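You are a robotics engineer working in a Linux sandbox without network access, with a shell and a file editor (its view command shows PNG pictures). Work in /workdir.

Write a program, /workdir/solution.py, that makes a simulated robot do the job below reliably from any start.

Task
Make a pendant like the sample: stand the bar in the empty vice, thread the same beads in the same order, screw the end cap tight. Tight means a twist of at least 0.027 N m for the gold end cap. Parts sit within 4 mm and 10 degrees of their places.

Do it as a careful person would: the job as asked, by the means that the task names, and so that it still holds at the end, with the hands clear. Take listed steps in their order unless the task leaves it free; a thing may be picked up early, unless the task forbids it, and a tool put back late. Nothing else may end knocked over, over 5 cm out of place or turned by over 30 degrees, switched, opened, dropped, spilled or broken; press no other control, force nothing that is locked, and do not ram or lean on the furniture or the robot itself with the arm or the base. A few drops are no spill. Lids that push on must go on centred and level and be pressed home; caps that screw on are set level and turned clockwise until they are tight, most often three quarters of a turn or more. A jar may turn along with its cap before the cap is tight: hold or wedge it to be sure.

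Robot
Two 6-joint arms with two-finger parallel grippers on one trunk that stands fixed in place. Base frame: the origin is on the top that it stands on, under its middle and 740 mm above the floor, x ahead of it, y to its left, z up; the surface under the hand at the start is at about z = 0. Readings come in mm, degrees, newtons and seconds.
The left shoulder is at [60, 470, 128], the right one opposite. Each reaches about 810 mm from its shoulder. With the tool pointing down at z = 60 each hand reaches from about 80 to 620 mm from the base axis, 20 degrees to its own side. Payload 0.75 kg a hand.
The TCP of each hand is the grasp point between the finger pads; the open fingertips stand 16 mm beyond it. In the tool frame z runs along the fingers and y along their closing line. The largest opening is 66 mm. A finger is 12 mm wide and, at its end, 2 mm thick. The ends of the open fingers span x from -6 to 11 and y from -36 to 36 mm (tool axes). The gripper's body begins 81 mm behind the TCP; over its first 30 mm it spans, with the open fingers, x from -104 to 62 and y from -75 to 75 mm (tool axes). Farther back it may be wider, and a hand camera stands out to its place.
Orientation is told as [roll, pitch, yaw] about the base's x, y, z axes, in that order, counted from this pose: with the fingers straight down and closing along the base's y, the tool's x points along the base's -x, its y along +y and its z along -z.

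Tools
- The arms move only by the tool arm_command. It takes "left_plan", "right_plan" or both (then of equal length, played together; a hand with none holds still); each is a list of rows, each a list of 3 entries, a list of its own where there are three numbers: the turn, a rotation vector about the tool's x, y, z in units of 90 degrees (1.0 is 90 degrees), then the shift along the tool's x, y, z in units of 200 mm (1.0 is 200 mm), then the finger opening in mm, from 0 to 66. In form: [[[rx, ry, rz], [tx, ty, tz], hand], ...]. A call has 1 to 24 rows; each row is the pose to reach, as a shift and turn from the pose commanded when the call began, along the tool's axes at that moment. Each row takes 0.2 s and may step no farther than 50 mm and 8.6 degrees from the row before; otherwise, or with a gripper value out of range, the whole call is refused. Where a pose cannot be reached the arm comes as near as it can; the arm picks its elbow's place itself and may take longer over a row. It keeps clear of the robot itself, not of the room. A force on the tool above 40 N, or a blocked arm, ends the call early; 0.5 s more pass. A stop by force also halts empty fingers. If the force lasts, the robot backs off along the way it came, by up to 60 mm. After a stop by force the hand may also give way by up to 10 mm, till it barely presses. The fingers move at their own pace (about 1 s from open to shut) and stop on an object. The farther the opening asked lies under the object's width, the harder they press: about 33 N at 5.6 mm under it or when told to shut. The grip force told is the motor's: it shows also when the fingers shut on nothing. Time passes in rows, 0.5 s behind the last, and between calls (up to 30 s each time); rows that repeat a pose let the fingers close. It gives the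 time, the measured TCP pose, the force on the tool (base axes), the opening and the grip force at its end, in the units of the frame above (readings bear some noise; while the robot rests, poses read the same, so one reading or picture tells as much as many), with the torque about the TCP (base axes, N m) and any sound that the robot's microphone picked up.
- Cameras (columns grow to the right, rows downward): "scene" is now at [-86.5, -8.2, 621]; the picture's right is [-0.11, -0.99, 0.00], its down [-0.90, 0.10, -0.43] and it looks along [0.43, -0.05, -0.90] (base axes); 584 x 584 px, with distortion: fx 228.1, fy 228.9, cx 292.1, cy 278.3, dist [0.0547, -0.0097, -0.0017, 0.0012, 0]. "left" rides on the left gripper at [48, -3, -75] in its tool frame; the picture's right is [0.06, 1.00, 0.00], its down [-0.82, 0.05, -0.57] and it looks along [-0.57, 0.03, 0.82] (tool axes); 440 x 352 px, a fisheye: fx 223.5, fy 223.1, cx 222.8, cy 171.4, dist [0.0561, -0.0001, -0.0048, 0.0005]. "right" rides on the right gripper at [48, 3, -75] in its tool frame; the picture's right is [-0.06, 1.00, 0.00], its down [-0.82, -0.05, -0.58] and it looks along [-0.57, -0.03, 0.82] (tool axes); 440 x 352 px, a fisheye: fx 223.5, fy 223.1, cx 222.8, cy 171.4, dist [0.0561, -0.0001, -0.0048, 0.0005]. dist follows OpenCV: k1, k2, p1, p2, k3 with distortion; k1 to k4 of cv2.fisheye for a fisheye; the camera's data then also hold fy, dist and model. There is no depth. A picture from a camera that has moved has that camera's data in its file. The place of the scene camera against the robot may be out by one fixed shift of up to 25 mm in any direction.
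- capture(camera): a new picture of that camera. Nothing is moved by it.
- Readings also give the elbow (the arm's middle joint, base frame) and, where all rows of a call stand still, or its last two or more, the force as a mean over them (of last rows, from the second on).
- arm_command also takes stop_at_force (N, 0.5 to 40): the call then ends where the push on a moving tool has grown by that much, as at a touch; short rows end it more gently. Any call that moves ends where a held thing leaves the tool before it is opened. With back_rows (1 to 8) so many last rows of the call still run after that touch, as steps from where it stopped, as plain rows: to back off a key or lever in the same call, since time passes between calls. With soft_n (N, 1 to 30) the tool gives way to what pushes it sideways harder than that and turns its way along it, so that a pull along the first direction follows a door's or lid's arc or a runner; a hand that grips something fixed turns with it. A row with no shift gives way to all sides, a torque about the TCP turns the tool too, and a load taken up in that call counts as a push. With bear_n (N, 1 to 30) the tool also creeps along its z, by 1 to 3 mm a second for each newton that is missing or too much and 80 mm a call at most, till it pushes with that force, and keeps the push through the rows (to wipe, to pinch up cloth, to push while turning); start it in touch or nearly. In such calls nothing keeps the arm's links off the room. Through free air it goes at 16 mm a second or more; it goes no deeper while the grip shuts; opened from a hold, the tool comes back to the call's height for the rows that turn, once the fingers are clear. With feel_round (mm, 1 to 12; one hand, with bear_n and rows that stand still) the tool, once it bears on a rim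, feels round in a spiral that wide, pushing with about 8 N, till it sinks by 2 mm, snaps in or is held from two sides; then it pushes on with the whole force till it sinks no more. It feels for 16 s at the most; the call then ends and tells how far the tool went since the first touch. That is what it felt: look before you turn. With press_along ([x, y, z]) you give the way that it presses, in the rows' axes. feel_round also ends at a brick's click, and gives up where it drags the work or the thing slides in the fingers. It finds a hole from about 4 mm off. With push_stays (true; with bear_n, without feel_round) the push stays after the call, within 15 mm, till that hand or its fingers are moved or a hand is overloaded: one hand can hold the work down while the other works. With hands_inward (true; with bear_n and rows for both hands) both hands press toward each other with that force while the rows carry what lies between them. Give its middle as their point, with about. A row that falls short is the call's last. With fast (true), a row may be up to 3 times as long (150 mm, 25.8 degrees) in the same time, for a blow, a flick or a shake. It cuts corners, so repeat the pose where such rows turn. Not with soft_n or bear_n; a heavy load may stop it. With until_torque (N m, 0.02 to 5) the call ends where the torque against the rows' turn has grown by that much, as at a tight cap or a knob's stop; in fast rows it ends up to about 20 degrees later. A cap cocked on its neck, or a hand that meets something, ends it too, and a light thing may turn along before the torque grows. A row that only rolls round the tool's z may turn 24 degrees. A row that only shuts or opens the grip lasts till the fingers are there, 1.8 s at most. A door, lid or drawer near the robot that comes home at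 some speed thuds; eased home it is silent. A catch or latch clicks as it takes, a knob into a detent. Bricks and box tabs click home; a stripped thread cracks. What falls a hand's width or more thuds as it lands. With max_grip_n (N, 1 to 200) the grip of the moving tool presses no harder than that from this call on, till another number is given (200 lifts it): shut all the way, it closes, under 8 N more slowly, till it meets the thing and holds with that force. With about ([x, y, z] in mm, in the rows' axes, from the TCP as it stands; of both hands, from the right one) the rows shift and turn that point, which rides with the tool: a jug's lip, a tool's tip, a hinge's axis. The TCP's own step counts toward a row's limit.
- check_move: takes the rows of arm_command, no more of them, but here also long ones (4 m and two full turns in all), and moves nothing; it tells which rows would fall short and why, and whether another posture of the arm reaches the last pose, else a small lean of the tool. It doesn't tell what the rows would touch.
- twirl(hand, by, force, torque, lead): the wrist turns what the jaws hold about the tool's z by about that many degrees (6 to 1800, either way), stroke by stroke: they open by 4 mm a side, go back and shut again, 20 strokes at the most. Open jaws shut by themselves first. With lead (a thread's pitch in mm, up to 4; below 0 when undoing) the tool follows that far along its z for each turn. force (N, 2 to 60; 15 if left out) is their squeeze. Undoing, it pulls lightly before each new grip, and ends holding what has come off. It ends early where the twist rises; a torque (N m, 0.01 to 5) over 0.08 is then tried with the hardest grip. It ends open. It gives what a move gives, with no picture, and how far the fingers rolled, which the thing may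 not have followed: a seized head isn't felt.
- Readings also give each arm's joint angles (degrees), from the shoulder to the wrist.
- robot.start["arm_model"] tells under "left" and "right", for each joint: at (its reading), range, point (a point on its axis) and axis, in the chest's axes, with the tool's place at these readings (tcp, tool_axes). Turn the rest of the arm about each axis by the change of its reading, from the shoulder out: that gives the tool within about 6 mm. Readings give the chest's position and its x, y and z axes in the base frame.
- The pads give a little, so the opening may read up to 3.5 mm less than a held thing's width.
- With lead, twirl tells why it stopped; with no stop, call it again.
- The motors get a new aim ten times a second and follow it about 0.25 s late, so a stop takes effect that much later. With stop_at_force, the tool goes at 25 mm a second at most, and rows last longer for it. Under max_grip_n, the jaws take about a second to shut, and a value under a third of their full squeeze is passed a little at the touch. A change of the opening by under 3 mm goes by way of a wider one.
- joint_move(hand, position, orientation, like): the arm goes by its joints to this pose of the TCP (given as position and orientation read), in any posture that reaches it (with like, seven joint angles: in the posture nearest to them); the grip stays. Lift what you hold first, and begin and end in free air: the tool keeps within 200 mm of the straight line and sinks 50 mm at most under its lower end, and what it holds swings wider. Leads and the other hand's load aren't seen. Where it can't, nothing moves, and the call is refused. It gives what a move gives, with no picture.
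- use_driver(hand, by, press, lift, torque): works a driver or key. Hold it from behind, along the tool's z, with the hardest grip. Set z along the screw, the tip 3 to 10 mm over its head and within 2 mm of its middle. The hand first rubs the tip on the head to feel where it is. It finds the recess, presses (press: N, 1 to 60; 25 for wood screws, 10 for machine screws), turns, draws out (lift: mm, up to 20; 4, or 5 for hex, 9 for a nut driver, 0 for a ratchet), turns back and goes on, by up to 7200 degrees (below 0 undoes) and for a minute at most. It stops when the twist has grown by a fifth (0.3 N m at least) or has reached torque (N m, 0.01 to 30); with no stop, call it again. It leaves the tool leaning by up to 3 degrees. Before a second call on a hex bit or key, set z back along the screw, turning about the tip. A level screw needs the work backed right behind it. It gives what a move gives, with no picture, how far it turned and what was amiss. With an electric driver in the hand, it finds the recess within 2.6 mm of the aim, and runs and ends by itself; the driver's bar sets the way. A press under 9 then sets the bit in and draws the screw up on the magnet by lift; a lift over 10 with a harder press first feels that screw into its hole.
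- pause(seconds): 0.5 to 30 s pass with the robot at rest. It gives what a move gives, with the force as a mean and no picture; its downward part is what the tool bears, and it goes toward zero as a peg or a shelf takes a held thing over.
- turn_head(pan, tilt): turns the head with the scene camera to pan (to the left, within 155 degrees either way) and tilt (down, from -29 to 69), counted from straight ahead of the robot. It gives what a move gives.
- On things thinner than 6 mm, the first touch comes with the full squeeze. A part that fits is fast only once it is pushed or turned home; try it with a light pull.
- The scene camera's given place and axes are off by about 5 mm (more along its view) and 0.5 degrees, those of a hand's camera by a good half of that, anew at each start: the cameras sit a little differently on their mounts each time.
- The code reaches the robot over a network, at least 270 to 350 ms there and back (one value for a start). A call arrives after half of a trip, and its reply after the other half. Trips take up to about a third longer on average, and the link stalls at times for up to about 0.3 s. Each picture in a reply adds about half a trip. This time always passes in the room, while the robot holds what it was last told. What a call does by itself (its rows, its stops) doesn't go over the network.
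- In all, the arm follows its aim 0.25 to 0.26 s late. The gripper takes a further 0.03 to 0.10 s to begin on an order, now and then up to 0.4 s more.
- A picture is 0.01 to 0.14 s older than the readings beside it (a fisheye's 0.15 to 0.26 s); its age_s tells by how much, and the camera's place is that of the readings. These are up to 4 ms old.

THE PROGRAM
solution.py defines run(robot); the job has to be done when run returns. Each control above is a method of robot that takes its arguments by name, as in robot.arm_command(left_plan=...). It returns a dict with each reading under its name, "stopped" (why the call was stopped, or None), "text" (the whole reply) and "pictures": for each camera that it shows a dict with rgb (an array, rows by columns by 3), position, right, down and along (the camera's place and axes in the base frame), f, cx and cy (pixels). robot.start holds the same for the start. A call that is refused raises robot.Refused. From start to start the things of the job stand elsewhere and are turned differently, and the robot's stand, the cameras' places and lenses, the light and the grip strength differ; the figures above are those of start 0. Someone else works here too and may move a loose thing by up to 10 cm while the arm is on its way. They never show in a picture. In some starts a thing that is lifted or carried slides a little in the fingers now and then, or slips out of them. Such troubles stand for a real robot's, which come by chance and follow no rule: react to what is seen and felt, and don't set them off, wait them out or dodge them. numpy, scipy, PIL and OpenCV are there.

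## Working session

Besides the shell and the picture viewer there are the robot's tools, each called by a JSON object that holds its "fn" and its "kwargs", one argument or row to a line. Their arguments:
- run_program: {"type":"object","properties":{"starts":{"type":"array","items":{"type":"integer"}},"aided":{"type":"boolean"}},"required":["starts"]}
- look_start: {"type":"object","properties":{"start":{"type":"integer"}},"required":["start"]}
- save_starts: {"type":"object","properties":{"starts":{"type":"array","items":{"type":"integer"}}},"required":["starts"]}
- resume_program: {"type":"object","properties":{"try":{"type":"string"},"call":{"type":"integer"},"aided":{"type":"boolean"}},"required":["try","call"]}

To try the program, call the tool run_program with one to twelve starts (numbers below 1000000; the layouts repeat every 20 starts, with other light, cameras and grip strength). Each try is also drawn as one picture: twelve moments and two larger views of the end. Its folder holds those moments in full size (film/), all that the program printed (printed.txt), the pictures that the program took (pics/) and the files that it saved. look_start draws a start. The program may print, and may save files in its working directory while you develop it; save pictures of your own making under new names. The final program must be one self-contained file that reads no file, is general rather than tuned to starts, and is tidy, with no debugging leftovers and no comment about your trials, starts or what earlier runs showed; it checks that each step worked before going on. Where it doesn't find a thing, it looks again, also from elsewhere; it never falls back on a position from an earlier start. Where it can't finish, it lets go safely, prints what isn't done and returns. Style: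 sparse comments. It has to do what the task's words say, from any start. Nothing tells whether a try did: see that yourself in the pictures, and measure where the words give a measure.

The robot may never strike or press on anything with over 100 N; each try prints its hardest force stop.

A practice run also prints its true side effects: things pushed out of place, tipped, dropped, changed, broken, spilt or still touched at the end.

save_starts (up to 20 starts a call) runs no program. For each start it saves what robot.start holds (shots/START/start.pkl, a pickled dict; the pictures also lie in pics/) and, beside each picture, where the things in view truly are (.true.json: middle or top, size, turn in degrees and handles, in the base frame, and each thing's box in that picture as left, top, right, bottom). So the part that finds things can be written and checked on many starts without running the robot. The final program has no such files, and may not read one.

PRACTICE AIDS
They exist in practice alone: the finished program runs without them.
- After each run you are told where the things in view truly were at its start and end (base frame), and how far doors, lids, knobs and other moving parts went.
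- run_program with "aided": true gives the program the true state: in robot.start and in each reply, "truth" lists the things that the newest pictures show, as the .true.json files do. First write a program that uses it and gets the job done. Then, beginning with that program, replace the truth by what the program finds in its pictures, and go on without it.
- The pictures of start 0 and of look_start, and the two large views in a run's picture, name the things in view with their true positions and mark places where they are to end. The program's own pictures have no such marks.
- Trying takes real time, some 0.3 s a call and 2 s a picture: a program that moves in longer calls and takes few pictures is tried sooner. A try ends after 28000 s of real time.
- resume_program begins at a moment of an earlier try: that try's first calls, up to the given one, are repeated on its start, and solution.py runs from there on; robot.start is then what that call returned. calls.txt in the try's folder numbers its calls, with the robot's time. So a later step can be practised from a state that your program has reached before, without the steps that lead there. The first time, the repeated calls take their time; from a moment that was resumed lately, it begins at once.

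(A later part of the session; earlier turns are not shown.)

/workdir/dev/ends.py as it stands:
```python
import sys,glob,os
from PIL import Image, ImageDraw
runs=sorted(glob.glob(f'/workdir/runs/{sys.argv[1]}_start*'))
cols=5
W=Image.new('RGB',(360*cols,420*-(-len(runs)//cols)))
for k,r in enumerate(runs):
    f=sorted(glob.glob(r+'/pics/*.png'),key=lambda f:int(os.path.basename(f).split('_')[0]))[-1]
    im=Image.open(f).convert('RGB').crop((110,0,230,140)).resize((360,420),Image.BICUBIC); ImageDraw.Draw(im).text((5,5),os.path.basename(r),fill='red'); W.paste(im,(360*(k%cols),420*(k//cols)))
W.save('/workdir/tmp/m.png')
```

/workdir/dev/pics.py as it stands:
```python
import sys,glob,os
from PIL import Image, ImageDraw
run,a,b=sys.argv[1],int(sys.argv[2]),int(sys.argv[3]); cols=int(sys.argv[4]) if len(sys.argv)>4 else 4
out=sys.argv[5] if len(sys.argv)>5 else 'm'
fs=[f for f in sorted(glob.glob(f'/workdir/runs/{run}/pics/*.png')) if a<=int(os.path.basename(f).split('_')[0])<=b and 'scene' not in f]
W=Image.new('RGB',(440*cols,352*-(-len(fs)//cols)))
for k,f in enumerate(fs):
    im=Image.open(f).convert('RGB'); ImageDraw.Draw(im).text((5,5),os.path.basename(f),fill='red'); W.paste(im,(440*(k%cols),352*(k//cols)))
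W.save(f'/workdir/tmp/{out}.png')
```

View /workdir/tmp/m.png

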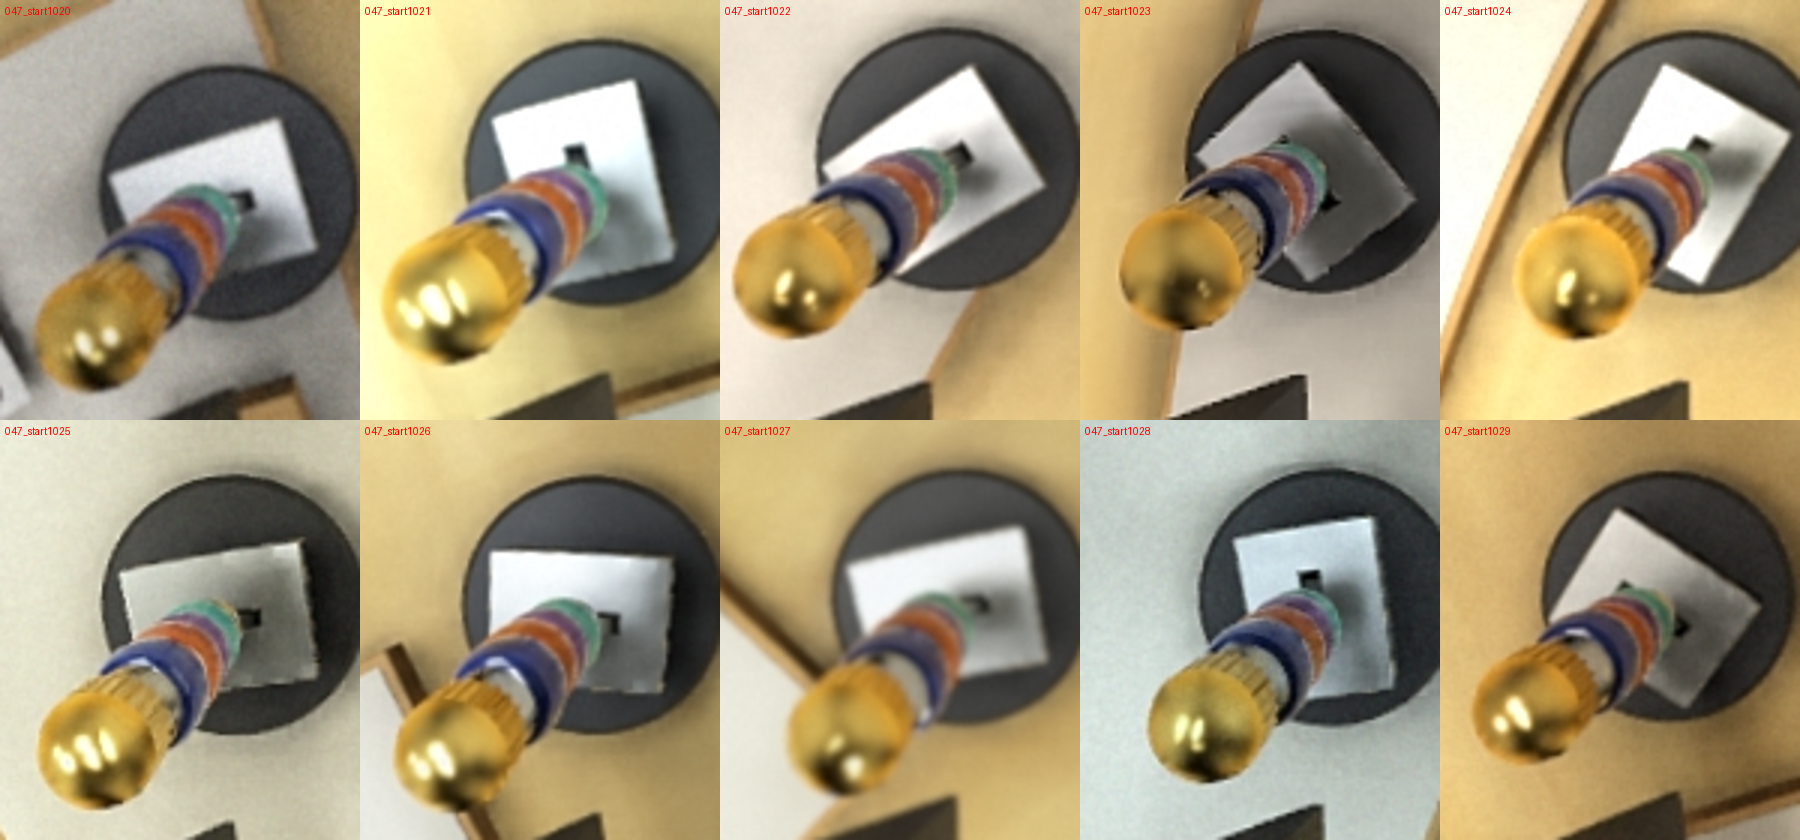

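{"fn": "run_program", "kwargs": {
  "starts": [1030,1031,1032,1033,1034,1035,1036,1037,1038,1039]
}}

```text
start 1030: the program ran to its end; ended at 1575 s after 1007 calls; force stops 0; side effects: none; picture: runs/048_start1030/film.png
truly, at the start (base frame, mm): bead vice middle [376.0, 142.0, 12.0], turned 43.0 degrees; pendant bar middle [269.0, 133.0, 57.0], turned 180.0 degrees; silver spacer bead middle [387.0, 79.0, 4.0], turned 177.0 degrees; teal drum bead middle [162.0, -201.0, 6.0], turned -72.0 degrees; purple drum bead middle [187.0, 43.0, 18.0], turned -33.0 degrees; orange drum bead middle [84.0, -5.0, 6.0], turned 170.0 degrees; blue drum bead middle [324.0, -63.0, 6.0], turned -152.0 degrees; silver spacer bead middle [48.0, -131.0, 4.0], turned 162.0 degrees; gold end cap middle [197.0, -106.0, 18.0], turned -103.0 degrees; pink drum bead middle [229.0, -100.0, 18.0], turned 90.0 degrees; sample pendant middle [190.0, 195.0, 64.0], turned 90.0 degrees; green drum bead middle [181.0, -56.0, 18.0], turned 90.0 degrees; beading board middle [229.0, 60.0, 13.0], turned 90.0 degrees
truly, at the end (base frame, mm): bead vice middle [376.0, 142.0, 12.0], turned 31.0 degrees; silver spacer bead middle [376.0, 139.0, 86.0], turned 52.0 degrees; teal drum bead middle [376.0, 141.0, 43.0], turned -66.0 degrees; purple drum bead middle [376.0, 140.0, 54.0], turned -21.0 degrees; orange drum bead middle [376.0, 140.0, 65.0], turned -130.0 degrees; blue drum bead middle [376.0, 140.0, 76.0], turned -100.0 degrees; gold end cap middle [376.0, 140.0, 97.0], turned -48.0 degrees; sample pendant middle [190.0, 195.0, 64.0], turned 90.0 degrees; pink drum bead middle [229.0, -100.0, 18.0], turned 90.0 degrees; green drum bead middle [181.0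, -56.0, 18.0], turned 90.0 degrees; beading board middle [229.0, 60.0, 13.0], turned 90.0 degrees
The sample, from the vice up: silver, teal, purple, orange, blue, silver
Done: the cap took a twist of 0.062 N m.

start 1031: the program ran to its end; ended at 1052 s after 678 calls; force stops 0; side effects: none; picture: runs/048_start1031/film.png
truly, at the start (base frame, mm): bead vice middle [290.0, -22.0, 18.0], turned -77.0 degrees; pendant bar middle [220.0, -10.0, 57.0], turned 179.0 degrees; silver spacer bead middle [334.0, 96.0, 4.0], turned 37.0 degrees; teal drum bead middle [180.0, -13.0, 18.0], turned -130.0 degrees; purple drum bead middle [313.0, -84.0, 6.0], turned -62.0 degrees; orange drum bead middle [40.0, -296.0, 6.0], turned 61.0 degrees; blue drum bead middle [231.0, -102.0, 18.0], turned 8.0 degrees; silver spacer bead middle [302.0, -234.0, 4.0], turned 97.0 degrees; gold end cap middle [146.0, -86.0, 18.0], turned -80.0 degrees; pink drum bead middle [178.0, -243.0, 18.0], turned 89.0 degrees; sample pendant middle [142.0, 52.0, 64.0], turned 89.0 degrees; green drum bead middle [130.0, -199.0, 18.0], turned 89.0 degrees; beading board middle [180.0, -83.0, 13.0], turned 89.0 degrees
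truly, at the end (base frame, mm): bead vice middle [355.0, -29.0, 12.0], turned -71.0 degrees; silver spacer bead middle [355.0, -28.0, 86.0], turned -30.0 degrees; gold end cap middle [355.0, -28.0, 97.0], turned -108.0 degrees; pink drum bead middle [178.0, -243.0, 18.0], turned 89.0 degrees; green drum bead middle [130.0, -199.0, 18.0], turned 89.0 degrees; beading board middle [180.0, -83.0, 13.0], turned 89.0 degrees; sample pendant middle [142.0, 52.0, 64.0], turned 89.0 degrees
The sample, from the vice up: silver, teal, purple, orange, blue, silver
Done: the cap took a twist of 0.079 N m.

start 1032: the program ran to its end; ended at 1116 s after 758 calls; force stops 0; side effects: none; picture: runs/048_start1032/film.png
truly, at the start (base frame, mm): bead vice middle [188.0, -17.0, 24.0], turned 137.0 degrees; pendant bar middle [269.0, 33.0, 57.0], turned 180.0 degrees; silver spacer bead middle [282.0, -305.0, 4.0], turned 19.0 degrees; teal drum bead middle [112.0, -241.0, 6.0], turned -76.0 degrees; purple drum bead middle [248.0, -105.0, 18.0], turned 10.0 degrees; orange drum bead middle [165.0, -125.0, 18.0], turned -170.0 degrees; blue drum bead middle [331.0, 19.0, 6.0], turned 54.0 degrees; silver spacer bead middle [166.0, -272.0, 4.0], turned -124.0 degrees; gold end cap middle [331.0, 217.0, 6.0], turned 95.0 degrees; pink drum bead middle [229.0, -200.0, 18.0], turned 90.0 degrees; sample pendant middle [190.0, 95.0, 64.0], turned 90.0 degrees; green drum bead middle [181.0, -156.0, 18.0], turned 90.0 degrees; beading board middle [229.0, -40.0, 13.0], turned 90.0 degrees
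truly, at the end (base frame, mm): bead vice middle [187.0, -17.0, 24.0], turned 123.0 degrees; silver spacer bead middle [186.0, -18.0, 98.0], turned -157.0 degrees; teal drum bead middle [187.0, -18.0, 55.0], turned -97.0 degrees; purple drum bead middle [187.0, -17.0, 66.0], turned 6.0 degrees; orange drum bead middle [186.0, -18.0, 77.0], turned 141.0 degrees; blue drum bead middle [186.0, -18.0, 88.0], turned -43.0 degrees; silver spacer bead middle [187.0, -18.0, 46.0], turned -148.0 degrees; gold end cap middle [186.0, -18.0, 109.0], turned 49.0 degrees; pink drum bead middle [229.0, -200.0, 18.0], turned 90.0 degrees; green drum bead middle [181.0, -156.0, 18.0], turned 90.0 degrees; sample pendant middle [190.0, 95.0, 64.0], turned 90.0 degrees
The sample, from the vice up: silver, teal, purple, orange, blue, silver
Done: the cap took a twist of 0.086 N m.

start 1033: the program ran to its end; ended at 1029 s after 676 calls; force stops 0; side effects: none; picture: runs/048_start1033/film.png
truly, at the start (base frame, mm): bead vice middle [165.0, -72.0, 18.0], turned -71.0 degrees; pendant bar middle [231.0, -133.0, 57.0], turned 0.0 degrees; silver spacer bead middle [226.0, -110.0, 16.0], turned -97.0 degrees; teal drum bead middle [470.0, 72.0, 6.0], turned 161.0 degrees; purple drum bead middle [156.0, 97.0, 6.0], turned 100.0 degrees; orange drum bead middle [194.0, -197.0, 18.0], turned 96.0 degrees; blue drum bead middle [419.0, 3.0, 6.0], turned -48.0 degrees; silver spacer bead middle [338.0, -15.0, 16.0], turned -179.0 degrees; gold end cap middle [306.0, -112.0, 18.0], turned 155.0 degrees; green drum bead middle [319.0, 56.0, 18.0], turned -90.0 degrees; pink drum bead middle [271.0, 100.0, 18.0], turned -90.0 degrees; sample pendant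 middle [310.0, -195.0, 64.0], turned -90.0 degrees; beading board middle [271.0, -60.0, 13.0], turned -90.0 degrees
truly, at the end (base frame, mm): bead vice middle [157.0, -72.0, 12.0], turned -81.0 degrees; pendant bar middle [157.0, -72.0, 54.0], turned -83.0 degrees; silver spacer bead middle [158.0, -71.0, 86.0], turned -135.0 degrees; teal drum bead middle [157.0, -72.0, 43.0], turned -140.0 degrees; purple drum bead middle [157.0, -71.0, 54.0], turned 82.0 degrees; orange drum bead middle [157.0, -71.0, 65.0], turned 97.0 degrees; blue drum bead middle [157.0, -71.0, 76.0], turned -141.0 degrees; silver spacer bead middle [157.0, -72.0, 34.0], turned 178.0 degrees; gold end cap middle [157.0, -71.0, 97.0], turned 162.0 degrees; sample pendant middle [310.0, -195.0, 64.0], turned -90.0 degrees; pink drum bead middle [271.0, 100.0, 18.0], turned -90.0 degrees; beading board middle [271.0, -60.0, 13.0], turned -90.0 degrees; green drum bead middle [319.0, 56.0, 18.0], turned -90.0 degrees
The sample, from the vice up: silver, teal, purple, orange, blue, silver
Done: the cap took a twist of 0.097 N m.

start 1034: the program ran to its end; ended at 1298 s after 794 calls; force stops 0; side effects: none; picture: runs/048_start1034/film.png
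truly, at the start (base frame, mm): bead vice middle [303.0, -177.0, 12.0], turned -61.0 degrees; pendant bar middle [219.0, -17.0, 57.0], turned 180.0 degrees; silver spacer bead middle [118.0, -27.0, 16.0], turned 136.0 degrees; teal drum bead middle [59.0, -123.0, 6.0], turned -80.0 degrees; purple drum bead middle [232.0, -208.0, 18.0], turned 101.0 degrees; orange drum bead middle [408.0, -145.0, 6.0], turned -172.0 degrees; blue drum bead middle [300.0, -98.0, 6.0], turned -97.0 degrees; silver spacer bead middle [278.0, -308.0, 4.0], turned -163.0 degrees; gold end cap middle [267.0, -235.0, 6.0], turned -115.0 degrees; pink drum bead middle [179.0, -250.0, 18.0], turned 90.0 degrees; green drum bead middle [131.0, -206.0, 18.0], turned 90.0 degrees
truly, at the end (base frame, mm): bead vice middle [303.0, -177.0, 12.0], turned -71.0 degrees; teal drum bead middle [303.0, -177.0, 43.0], turned -125.0 degrees; purple drum bead middle [303.0, -176.0, 54.0], turned 73.0 degrees; orange drum bead middle [303.0, -177.0, 65.0], turned 175.0 degrees; blue drum bead middle [303.0, -177.0, 76.0], turned -125.0 degrees; silver spacer bead middle [303.0, -176.0, 86.0], turned 179.0 degrees; gold end cap middle [303.0, -176.0, 97.0], turned 60.0 degrees; pink drum bead middle [179.0, -250.0, 18.0], turned 90.0 degrees; green drum bead middle [131.0, -206.0, 18.0], turned 90.0 degrees; beading board middle [179.0, -90.0, 13.0], turned 90.0 degrees; sample pendant middle [140.0, 45.0, 64.0], turned 90.0 degrees
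The sample, from the vice up: silver, teal, purple, orange, blue, silver
Done: the cap took a twist of 0.049 N m.

start 1035: the program ran to its end; ended at 1219 s after 719 calls; force stops 0; side effects: none; picture: runs/048_start1035/film.png
truly, at the start (base frame, mm): bead vice middle [309.0, 72.0, 24.0], turned 136.0 degrees; pendant bar middle [240.0, -43.0, 57.0], turned 1.0 degrees; silver spacer bead middle [148.0, 30.0, 4.0], turned -20.0 degrees; teal drum bead middle [309.0, 196.0, 18.0], turned 137.0 degrees; purple drum bead middle [172.0, 112.0, 6.0], turned -125.0 degrees; orange drum bead middle [262.0, -83.0, 18.0], turned -68.0 degrees; blue drum bead middle [240.0, -155.0, 18.0], turned 39.0 degrees; silver spacer bead middle [163.0, 233.0, 4.0], turned 83.0 degrees; gold end cap middle [152.0, -62.0, 6.0], turned -150.0 degrees; sample pendant middle [320.0, -103.0, 64.0], turned -89.0 degrees; green drum bead middle [324.0, 148.0, 18.0], turned -89.0 degrees; pink drum bead middle [275.0, 191.0, 18.0], turned -89.0 degrees; beading board middle [278.0, 31.0, 13.0], turned -89.0 degrees
truly, at the end (base frame, mm): bead vice middle [310.0, 70.0, 24.0], turned 121.0 degrees; teal drum bead middle [310.0, 70.0, 55.0], turned 88.0 degrees; purple drum bead middle [310.0, 69.0, 66.0], turned 157.0 degrees; orange drum bead middle [310.0, 70.0, 77.0], turned -126.0 degrees; blue drum bead middle [310.0, 70.0, 88.0], turned 60.0 degrees; silver spacer bead middle [310.0, 70.0, 98.0], turned 62.0 degrees; gold end cap middle [310.0, 70.0, 109.0], turned -151.0 degrees; pink drum bead middle [275.0, 191.0, 18.0], turned -89.0 degrees; green drum bead middle [324.0, 148.0, 18.0], turned -89.0 degrees; sample pendant middle [320.0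, -103.0, 64.0], turned -89.0 degrees
The sample, from the vice up: silver, teal, purple, orange, blue, silver
Done: the cap took a twist of 0.102 N m.

start 1036: the program ran to its end; ended at 1315 s after 796 calls; force stops 0; side effects: none; picture: runs/048_start1036/film.png
truly, at the start (base frame, mm): bead vice middle [97.0, -336.0, 18.0], turned -109.0 degrees; pendant bar middle [198.0, -43.0, 57.0], turned -180.0 degrees; silver spacer bead middle [361.0, -97.0, 4.0], turned -64.0 degrees; teal drum bead middle [324.0, -209.0, 6.0], turned -154.0 degrees; purple drum bead middle [381.0, -244.0, 6.0], turned 133.0 degrees; orange drum bead middle [303.0, -142.0, 6.0], turned 144.0 degrees; blue drum bead middle [13.0, -150.0, 6.0], turned -106.0 degrees; silver spacer bead middle [286.0, 117.0, 4.0], turned -63.0 degrees; gold end cap middle [223.0, 158.0, 6.0], turned -9.0 degrees; pink drum bead middle [159.0, -276.0, 18.0], turned 90.0 degrees; green drum bead middle [111.0, -232.0, 18.0], turned 90.0 degrees
truly, at the end (base frame, mm): bead vice middle [138.0, -339.0, 12.0], turned -124.0 degrees; silver spacer bead middle [138.0, -339.0, 86.0], turned -73.0 degrees; teal drum bead middle [138.0, -339.0, 43.0], turned -160.0 degrees; purple drum bead middle [139.0, -340.0, 54.0], turned 146.0 degrees; orange drum bead middle [138.0, -339.0, 65.0], turned 106.0 degrees; blue drum bead middle [138.0, -339.0, 76.0], turned 152.0 degrees; gold end cap middle [139.0, -340.0, 97.0], turned -65.0 degrees; pink drum bead middle [159.0, -276.0, 18.0], turned 90.0 degrees; green drum bead middle [111.0, -232.0, 18.0], turned 90.0 degrees; beading board middle [158.0, -116.0, 13.0], turned 90.0 degrees
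The sample, from the vice up: silver, teal, purple, orange, blue, silver
Done: the cap took a twist of 0.085 N m.

start 1037: the program ran to its end; ended at 1239 s after 762 calls; force stops 0; side effects: none; picture: runs/048_start1037/film.png
truly, at the start (base frame, mm): bead vice middle [236.0, 197.0, 12.0], turned -129.0 degrees; pendant bar middle [249.0, 44.0, 57.0], turned -179.0 degrees; silver spacer bead middle [349.0, -144.0, 4.0], turned 89.0 degrees; teal drum bead middle [344.0, -85.0, 6.0], turned -114.0 degrees; purple drum bead middle [154.0, 26.0, 18.0], turned 42.0 degrees; orange drum bead middle [393.0, 56.0, 6.0], turned 92.0 degrees; blue drum bead middle [473.0, 56.0, 6.0], turned -127.0 degrees; silver spacer bead middle [224.0, 109.0, 16.0], turned -92.0 degrees; gold end cap middle [143.0, -178.0, 18.0], turned -51.0 degrees; sample pendant middle [169.0, 104.0, 64.0], turned 91.0 degrees; pink drum bead middle [213.0, -190.0, 18.0], turned 91.0 degrees; green drum bead middle [164.0, -147.0, 18.0], turned 91.0 degrees; beading board middle [210.0, -30.0, 13.0], turned 91.0 degrees
truly, at the end (base frame, mm): bead vice middle [236.0, 197.0, 12.0], turned -142.0 degrees; silver spacer bead middle [235.0, 197.0, 86.0], turned 119.0 degrees; teal drum bead middle [236.0, 197.0, 43.0], turned -95.0 degrees; purple drum bead middle [236.0, 198.0, 54.0], turned 29.0 degrees; orange drum bead middle [235.0, 197.0, 65.0], turned 63.0 degrees; blue drum bead middle [235.0, 197.0, 76.0], turned -157.0 degrees; gold end cap middle [236.0, 197.0, 97.0], turned -50.0 degrees; pink drum bead middle [213.0, -190.0, 18.0], turned 91.0 degrees; green drum bead middle [164.0, -147.0, 18.0], turned 91.0 degrees; sample pendant middle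 [169.0, 104.0, 64.0], turned 91.0 degrees
The sample, from the vice up: silver, teal, purple, orange, blue, silver
Done: the cap took a twist of 0.100 N m.

start 1038: the program ran to its end; ended at 1485 s after 881 calls; force stops 0; side effects: none; picture: runs/048_start1038/film.png
truly, at the start (base frame, mm): bead vice middle [124.0, 182.0, 24.0], turned 85.0 degrees; pendant bar middle [191.0, 200.0, 57.0], turned 179.0 degrees; silver spacer bead middle [166.0, 258.0, 16.0], turned -145.0 degrees; teal drum bead middle [313.0, 172.0, 6.0], turned -124.0 degrees; purple drum bead middle [269.0, 89.0, 6.0], turned 152.0 degrees; orange drum bead middle [343.0, 84.0, 6.0], turned -137.0 degrees; blue drum bead middle [185.0, -151.0, 6.0], turned 140.0 degrees; silver spacer bead middle [159.0, -88.0, 4.0], turned 0.0 degrees; gold end cap middle [361.0, 319.0, 6.0], turned -158.0 degrees; sample pendant middle [114.0, 264.0, 64.0], turned 89.0 degrees; beading board middle [149.0, 128.0, 13.0], turned 89.0 degrees; folded purple t-shirt middle [204.0, -823.0, 31.0], turned 91.0 degrees
truly, at the end (base frame, mm): bead vice middle [123.0, 181.0, 24.0], turned 76.0 degrees; pendant bar middle [123.0, 181.0, 66.0], turned -106.0 degrees; silver spacer bead middle [123.0, 181.0, 98.0], turned 67.0 degrees; teal drum bead middle [123.0, 181.0, 55.0], turned 168.0 degrees; purple drum bead middle [123.0, 181.0, 66.0], turned 78.0 degrees; orange drum bead middle [123.0, 181.0, 77.0], turned 157.0 degrees; blue drum bead middle [123.0, 181.0, 88.0], turned 105.0 degrees; silver spacer bead middle [123.0, 181.0, 46.0], turned -66.0 degrees; gold end cap middle [123.0, 181.0, 109.0], turned 98.0 degrees; sample pendant middle [114.0, 264.0, 64.0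], turned 89.0 degrees; beading board middle [149.0, 128.0, 13.0], turned 89.0 degrees
The sample, from the vice up: silver, teal, purple, orange, blue, silver
Done: the cap took a twist of 0.109 N m.

start 1039: the program ran to its end; ended at 1268 s after 801 calls; force stops 0; side effects: none; picture: runs/048_start1039/film.png
truly, at the start (base frame, mm): bead vice middle [281.0, 72.0, 24.0], turned 6.0 degrees; pendant bar middle [269.0, 133.0, 57.0], turned 180.0 degrees; silver spacer bead middle [228.0, 96.0, 16.0], turned 66.0 degrees; teal drum bead middle [264.0, 302.0, 6.0], turned 8.0 degrees; purple drum bead middle [208.0, -129.0, 18.0], turned -109.0 degrees; orange drum bead middle [246.0, -172.0, 6.0], turned 14.0 degrees; blue drum bead middle [380.0, 78.0, 6.0], turned 139.0 degrees; silver spacer bead middle [350.0, -19.0, 4.0], turned -1.0 degrees; gold end cap middle [307.0, 175.0, 18.0], turned -77.0 degrees; pink drum bead middle [229.0, -100.0, 18.0], turned 90.0 degrees; sample pendant middle [190.0, 195.0, 64.0], turned 90.0 degrees; green drum bead middle [181.0, -56.0, 18.0], turned 90.0 degrees; beading board middle [229.0, 60.0, 13.0], turned 90.0 degrees
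truly, at the end (base frame, mm): bead vice middle [280.0, 71.0, 24.0], turned -5.0 degrees; silver spacer bead middle [280.0, 71.0, 98.0], turned 151.0 degrees; teal drum bead middle [281.0, 71.0, 55.0], turned -21.0 degrees; purple drum bead middle [280.0, 71.0, 66.0], turned -66.0 degrees; orange drum bead middle [280.0, 71.0, 77.0], turned 50.0 degrees; blue drum bead middle [280.0, 71.0, 88.0], turned 111.0 degrees; gold end cap middle [280.0, 71.0, 109.0], turned -105.0 degrees; sample pendant middle [190.0, 195.0, 64.0], turned 90.0 degrees; pink drum bead middle [229.0, -100.0, 18.0], turned 90.0 degrees; beading board middle [229.0, 60.0, 13.0], turned 90.0 degrees; green drum bead middle [181.0, -56.0, 18.0], turned 90.0 degrees
The sample, from the vice up: silver, teal, purple, orange, blue, silver
Done: the cap took a twist of 0.086 N m.
```

```bash
cd /workdir; python dev/ends.py 048; ls runs/048_start1031/pics/*.png | xargs -n1 basename | head -50 | tr '\n' ' '; echo; cat runs/048_start1031/printed.txt; sed -n 1,90p runs/048_start1031/calls.txt | tr '\n' ';'
```

```text
000_left.png 000_right.png 000_scene.png 007_left.png 010_left.png 012_left.png 015_left.png 017_left.png 020_left.png 022_left.png 028_right.png 031_right.png 033_right.png 036_right.png 038_right.png 041_right.png 043_right.png 049_left.png 051_left.png 059_right.png 071_right.png 074_right.png 077_right.png 079_right.png 081_right.png 084_right.png 086_right.png 088_right.png 095_right.png 100_right.png 102_right.png 122_right.png 124_right.png 148_right.png 153_right.png 155_right.png 158_right.png 161_right.png 164_right.png 170_right.png 174_right.png 176_right.png 178_right.png 187_right.png 192_right.png 195_right.png 198_right.png 200_right.png 203_right.png 206_right.png 
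The sample, from the vice up: silver, teal, purple, orange, blue, silver
Done: the cap took a twist of 0.079 N m.
1 0.9 s joint_move;2 1.9 s joint_move;3 4.1 s arm_command;4 9.7 s arm_command;5 11.5 s arm_command;6 11.8 s capture;7 16.1 s arm_command;8 16.4 s capture;9 20.0 s arm_command;10 20.2 s capture;11 25.4 s arm_command;12 25.7 s capture;13 29.0 s arm_command;14 29.3 s capture;15 32.7 s arm_command;16 33.0 s capture;17 36.9 s arm_command;18 37.2 s capture;19 39.7 s arm_command;20 45.4 s arm_command;21 46.6 s arm_command;22 46.9 s capture;23 51.3 s arm_command;24 51.5 s capture;25 55.1 s arm_command;26 55.4 s capture;27 60.7 s arm_command;28 61.0 s capture;29 64.4 s arm_command;30 64.7 s capture;31 68.0 s arm_command;32 68.3 s capture;33 72.2 s arm_command;34 72.5 s capture;35 90.6 s arm_command;36 91.6 s joint_move;37 96.9 s arm_command;38 97.2 s capture;39 101.3 s arm_command;40 101.6 s capture;41 107.5 s arm_command;42 108.9 s arm_command;43 109.9 s joint_move;44 115.6 s arm_command;45 116.8 s arm_command;46 117.0 s capture;47 120.6 s arm_command;48 122.6 s arm_command;49 123.8 s arm_command;50 125.4 s arm_command;51 127.6 s arm_command;52 129.2 s arm_command;53 130.4 s arm_command;54 132.2 s arm_command;55 135.9 s arm_command;56 136.2 s capture;57 141.2 s arm_command;58 141.5 s capture;59 144.6 s arm_command;60 144.8 s capture;61 147.7 s arm_command;62 147.9 s capture;63 150.7 s arm_command;64 150.9 s capture;65 156.9 s arm_command;66 157.2 s capture;67 161.4 s arm_command;68 161.7 s capture;69 164.4 s arm_command;70 164.7 s capture;71 166.9 s arm_command;72 168.1 s arm_command;73 170.9 s arm_command;74 176.5 s arm_command;75 176.8 s capture;76 182.6 s arm_command;77 184.6 s arm_command;78 186.0 s arm_command;79 186.3 s capture;80 188.1 s arm_command;81 188.3 s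 capture;82 190.3 s arm_command;83 191.3 s arm_command;84 192.3 s arm_command;85 193.2 s arm_command;86 194.2 s arm_command;87 195.4 s arm_command;88 196.4 s arm_command;89 198.2 s arm_command;90 199.8 s arm_command;xargs: basename: terminated by signal 13
```

View /workdir/tmp/m.png

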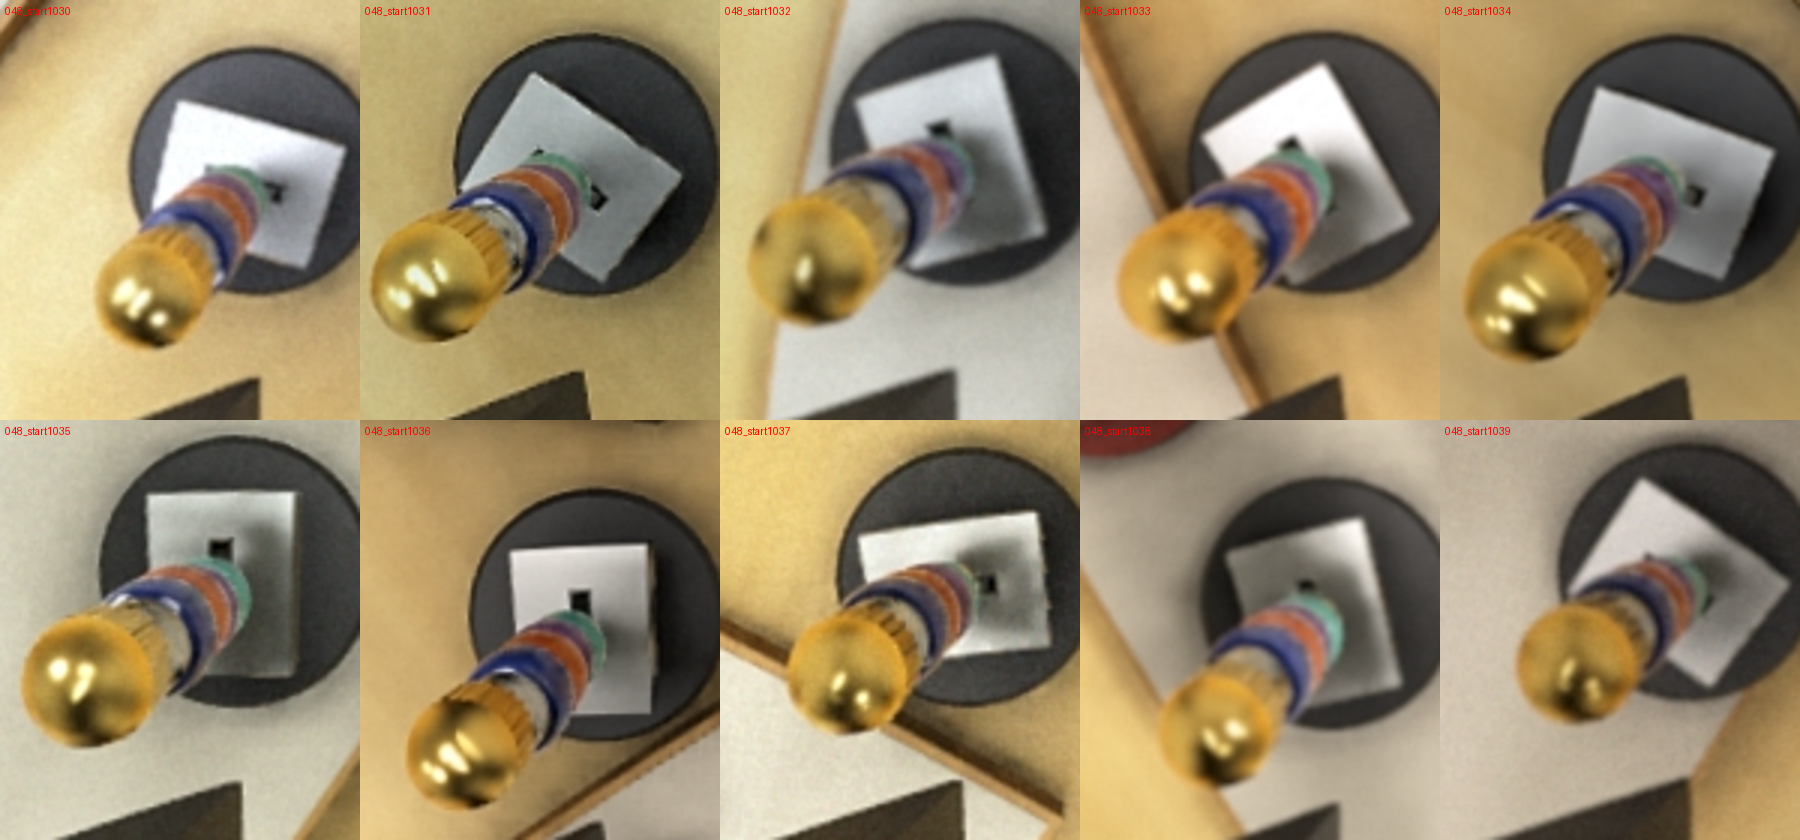

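```bash
cd /workdir; python dev/pics.py 048_start1031 59 88 3 m; grep -h "vice " runs/0*_start11/out.txt runs/0*_start[0-9]1/out.txt runs/0*_start[0-9][0-9]1/out.txt 2>/dev/null | grep "^vice" | cut -c1-140 | tail -20
```

```text
vice 17 [ 178.52 -181.86   23.5    90.89   -0.      0.  ] [ 179 -182   12] y-89 t0
vice 20 [ 180.35 -184.98   23.47   92.12   -0.      0.  ] [ 179 -182   12] y-89 t0
vice 15 [ 177.95 -182.17   23.65   91.5    -0.      0.01] [ 178 -182   12] y-89 t0
vice 18 [ 179.72 -184.47   23.65   91.55   -0.      0.01] [ 178 -182   12] y-89 t0
vice 15 [291.91 -19.55  28.77 103.79   0.07  12.14] [289 -20  18] y-77 t12
vice 16 [293.37 -18.7   23.8  103.83  -0.    -0.  ] [293 -19  12] y-76 t0
vice 19 [293.89 -19.36  23.67 104.59  -0.     0.  ] [293 -19  12] y-76 t0
vice 15 [ 178.7  -182.46   23.62   91.44   -0.      0.  ] [ 179 -183   12] y-89 t0
vice 18 [ 178.87 -182.52   23.51   90.86   -0.      0.  ] [ 179 -183   12] y-89 t0
vice 15 [ 178.24 -182.74   23.55   91.65   -0.      0.  ] [ 178 -183   12] y-89 t0
vice 18 [ 178.24 -182.89   23.42   90.92   -0.01    0.01] [ 178 -183   12] y-89 t0
vice 17 [291.52 -20.77  28.51 103.48   0.65  12.16] [289 -21  18] y-77 t12
vice 18 [294.04 -21.01  23.81 101.09  -0.    -0.  ] [294 -21  12] y-77 t0
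vice 21 [294.12 -20.64  23.67 101.28  -0.    -0.  ] [294 -21  12] y-77 t0
vice 17 [ 178.19 -182.36   23.16   91.06   -0.      0.  ] [ 178 -182   12] y-89 t0
vice 20 [ 178.37 -182.38   23.02   91.45   -0.      0.01] [ 178 -182   12] y-89 t0
```

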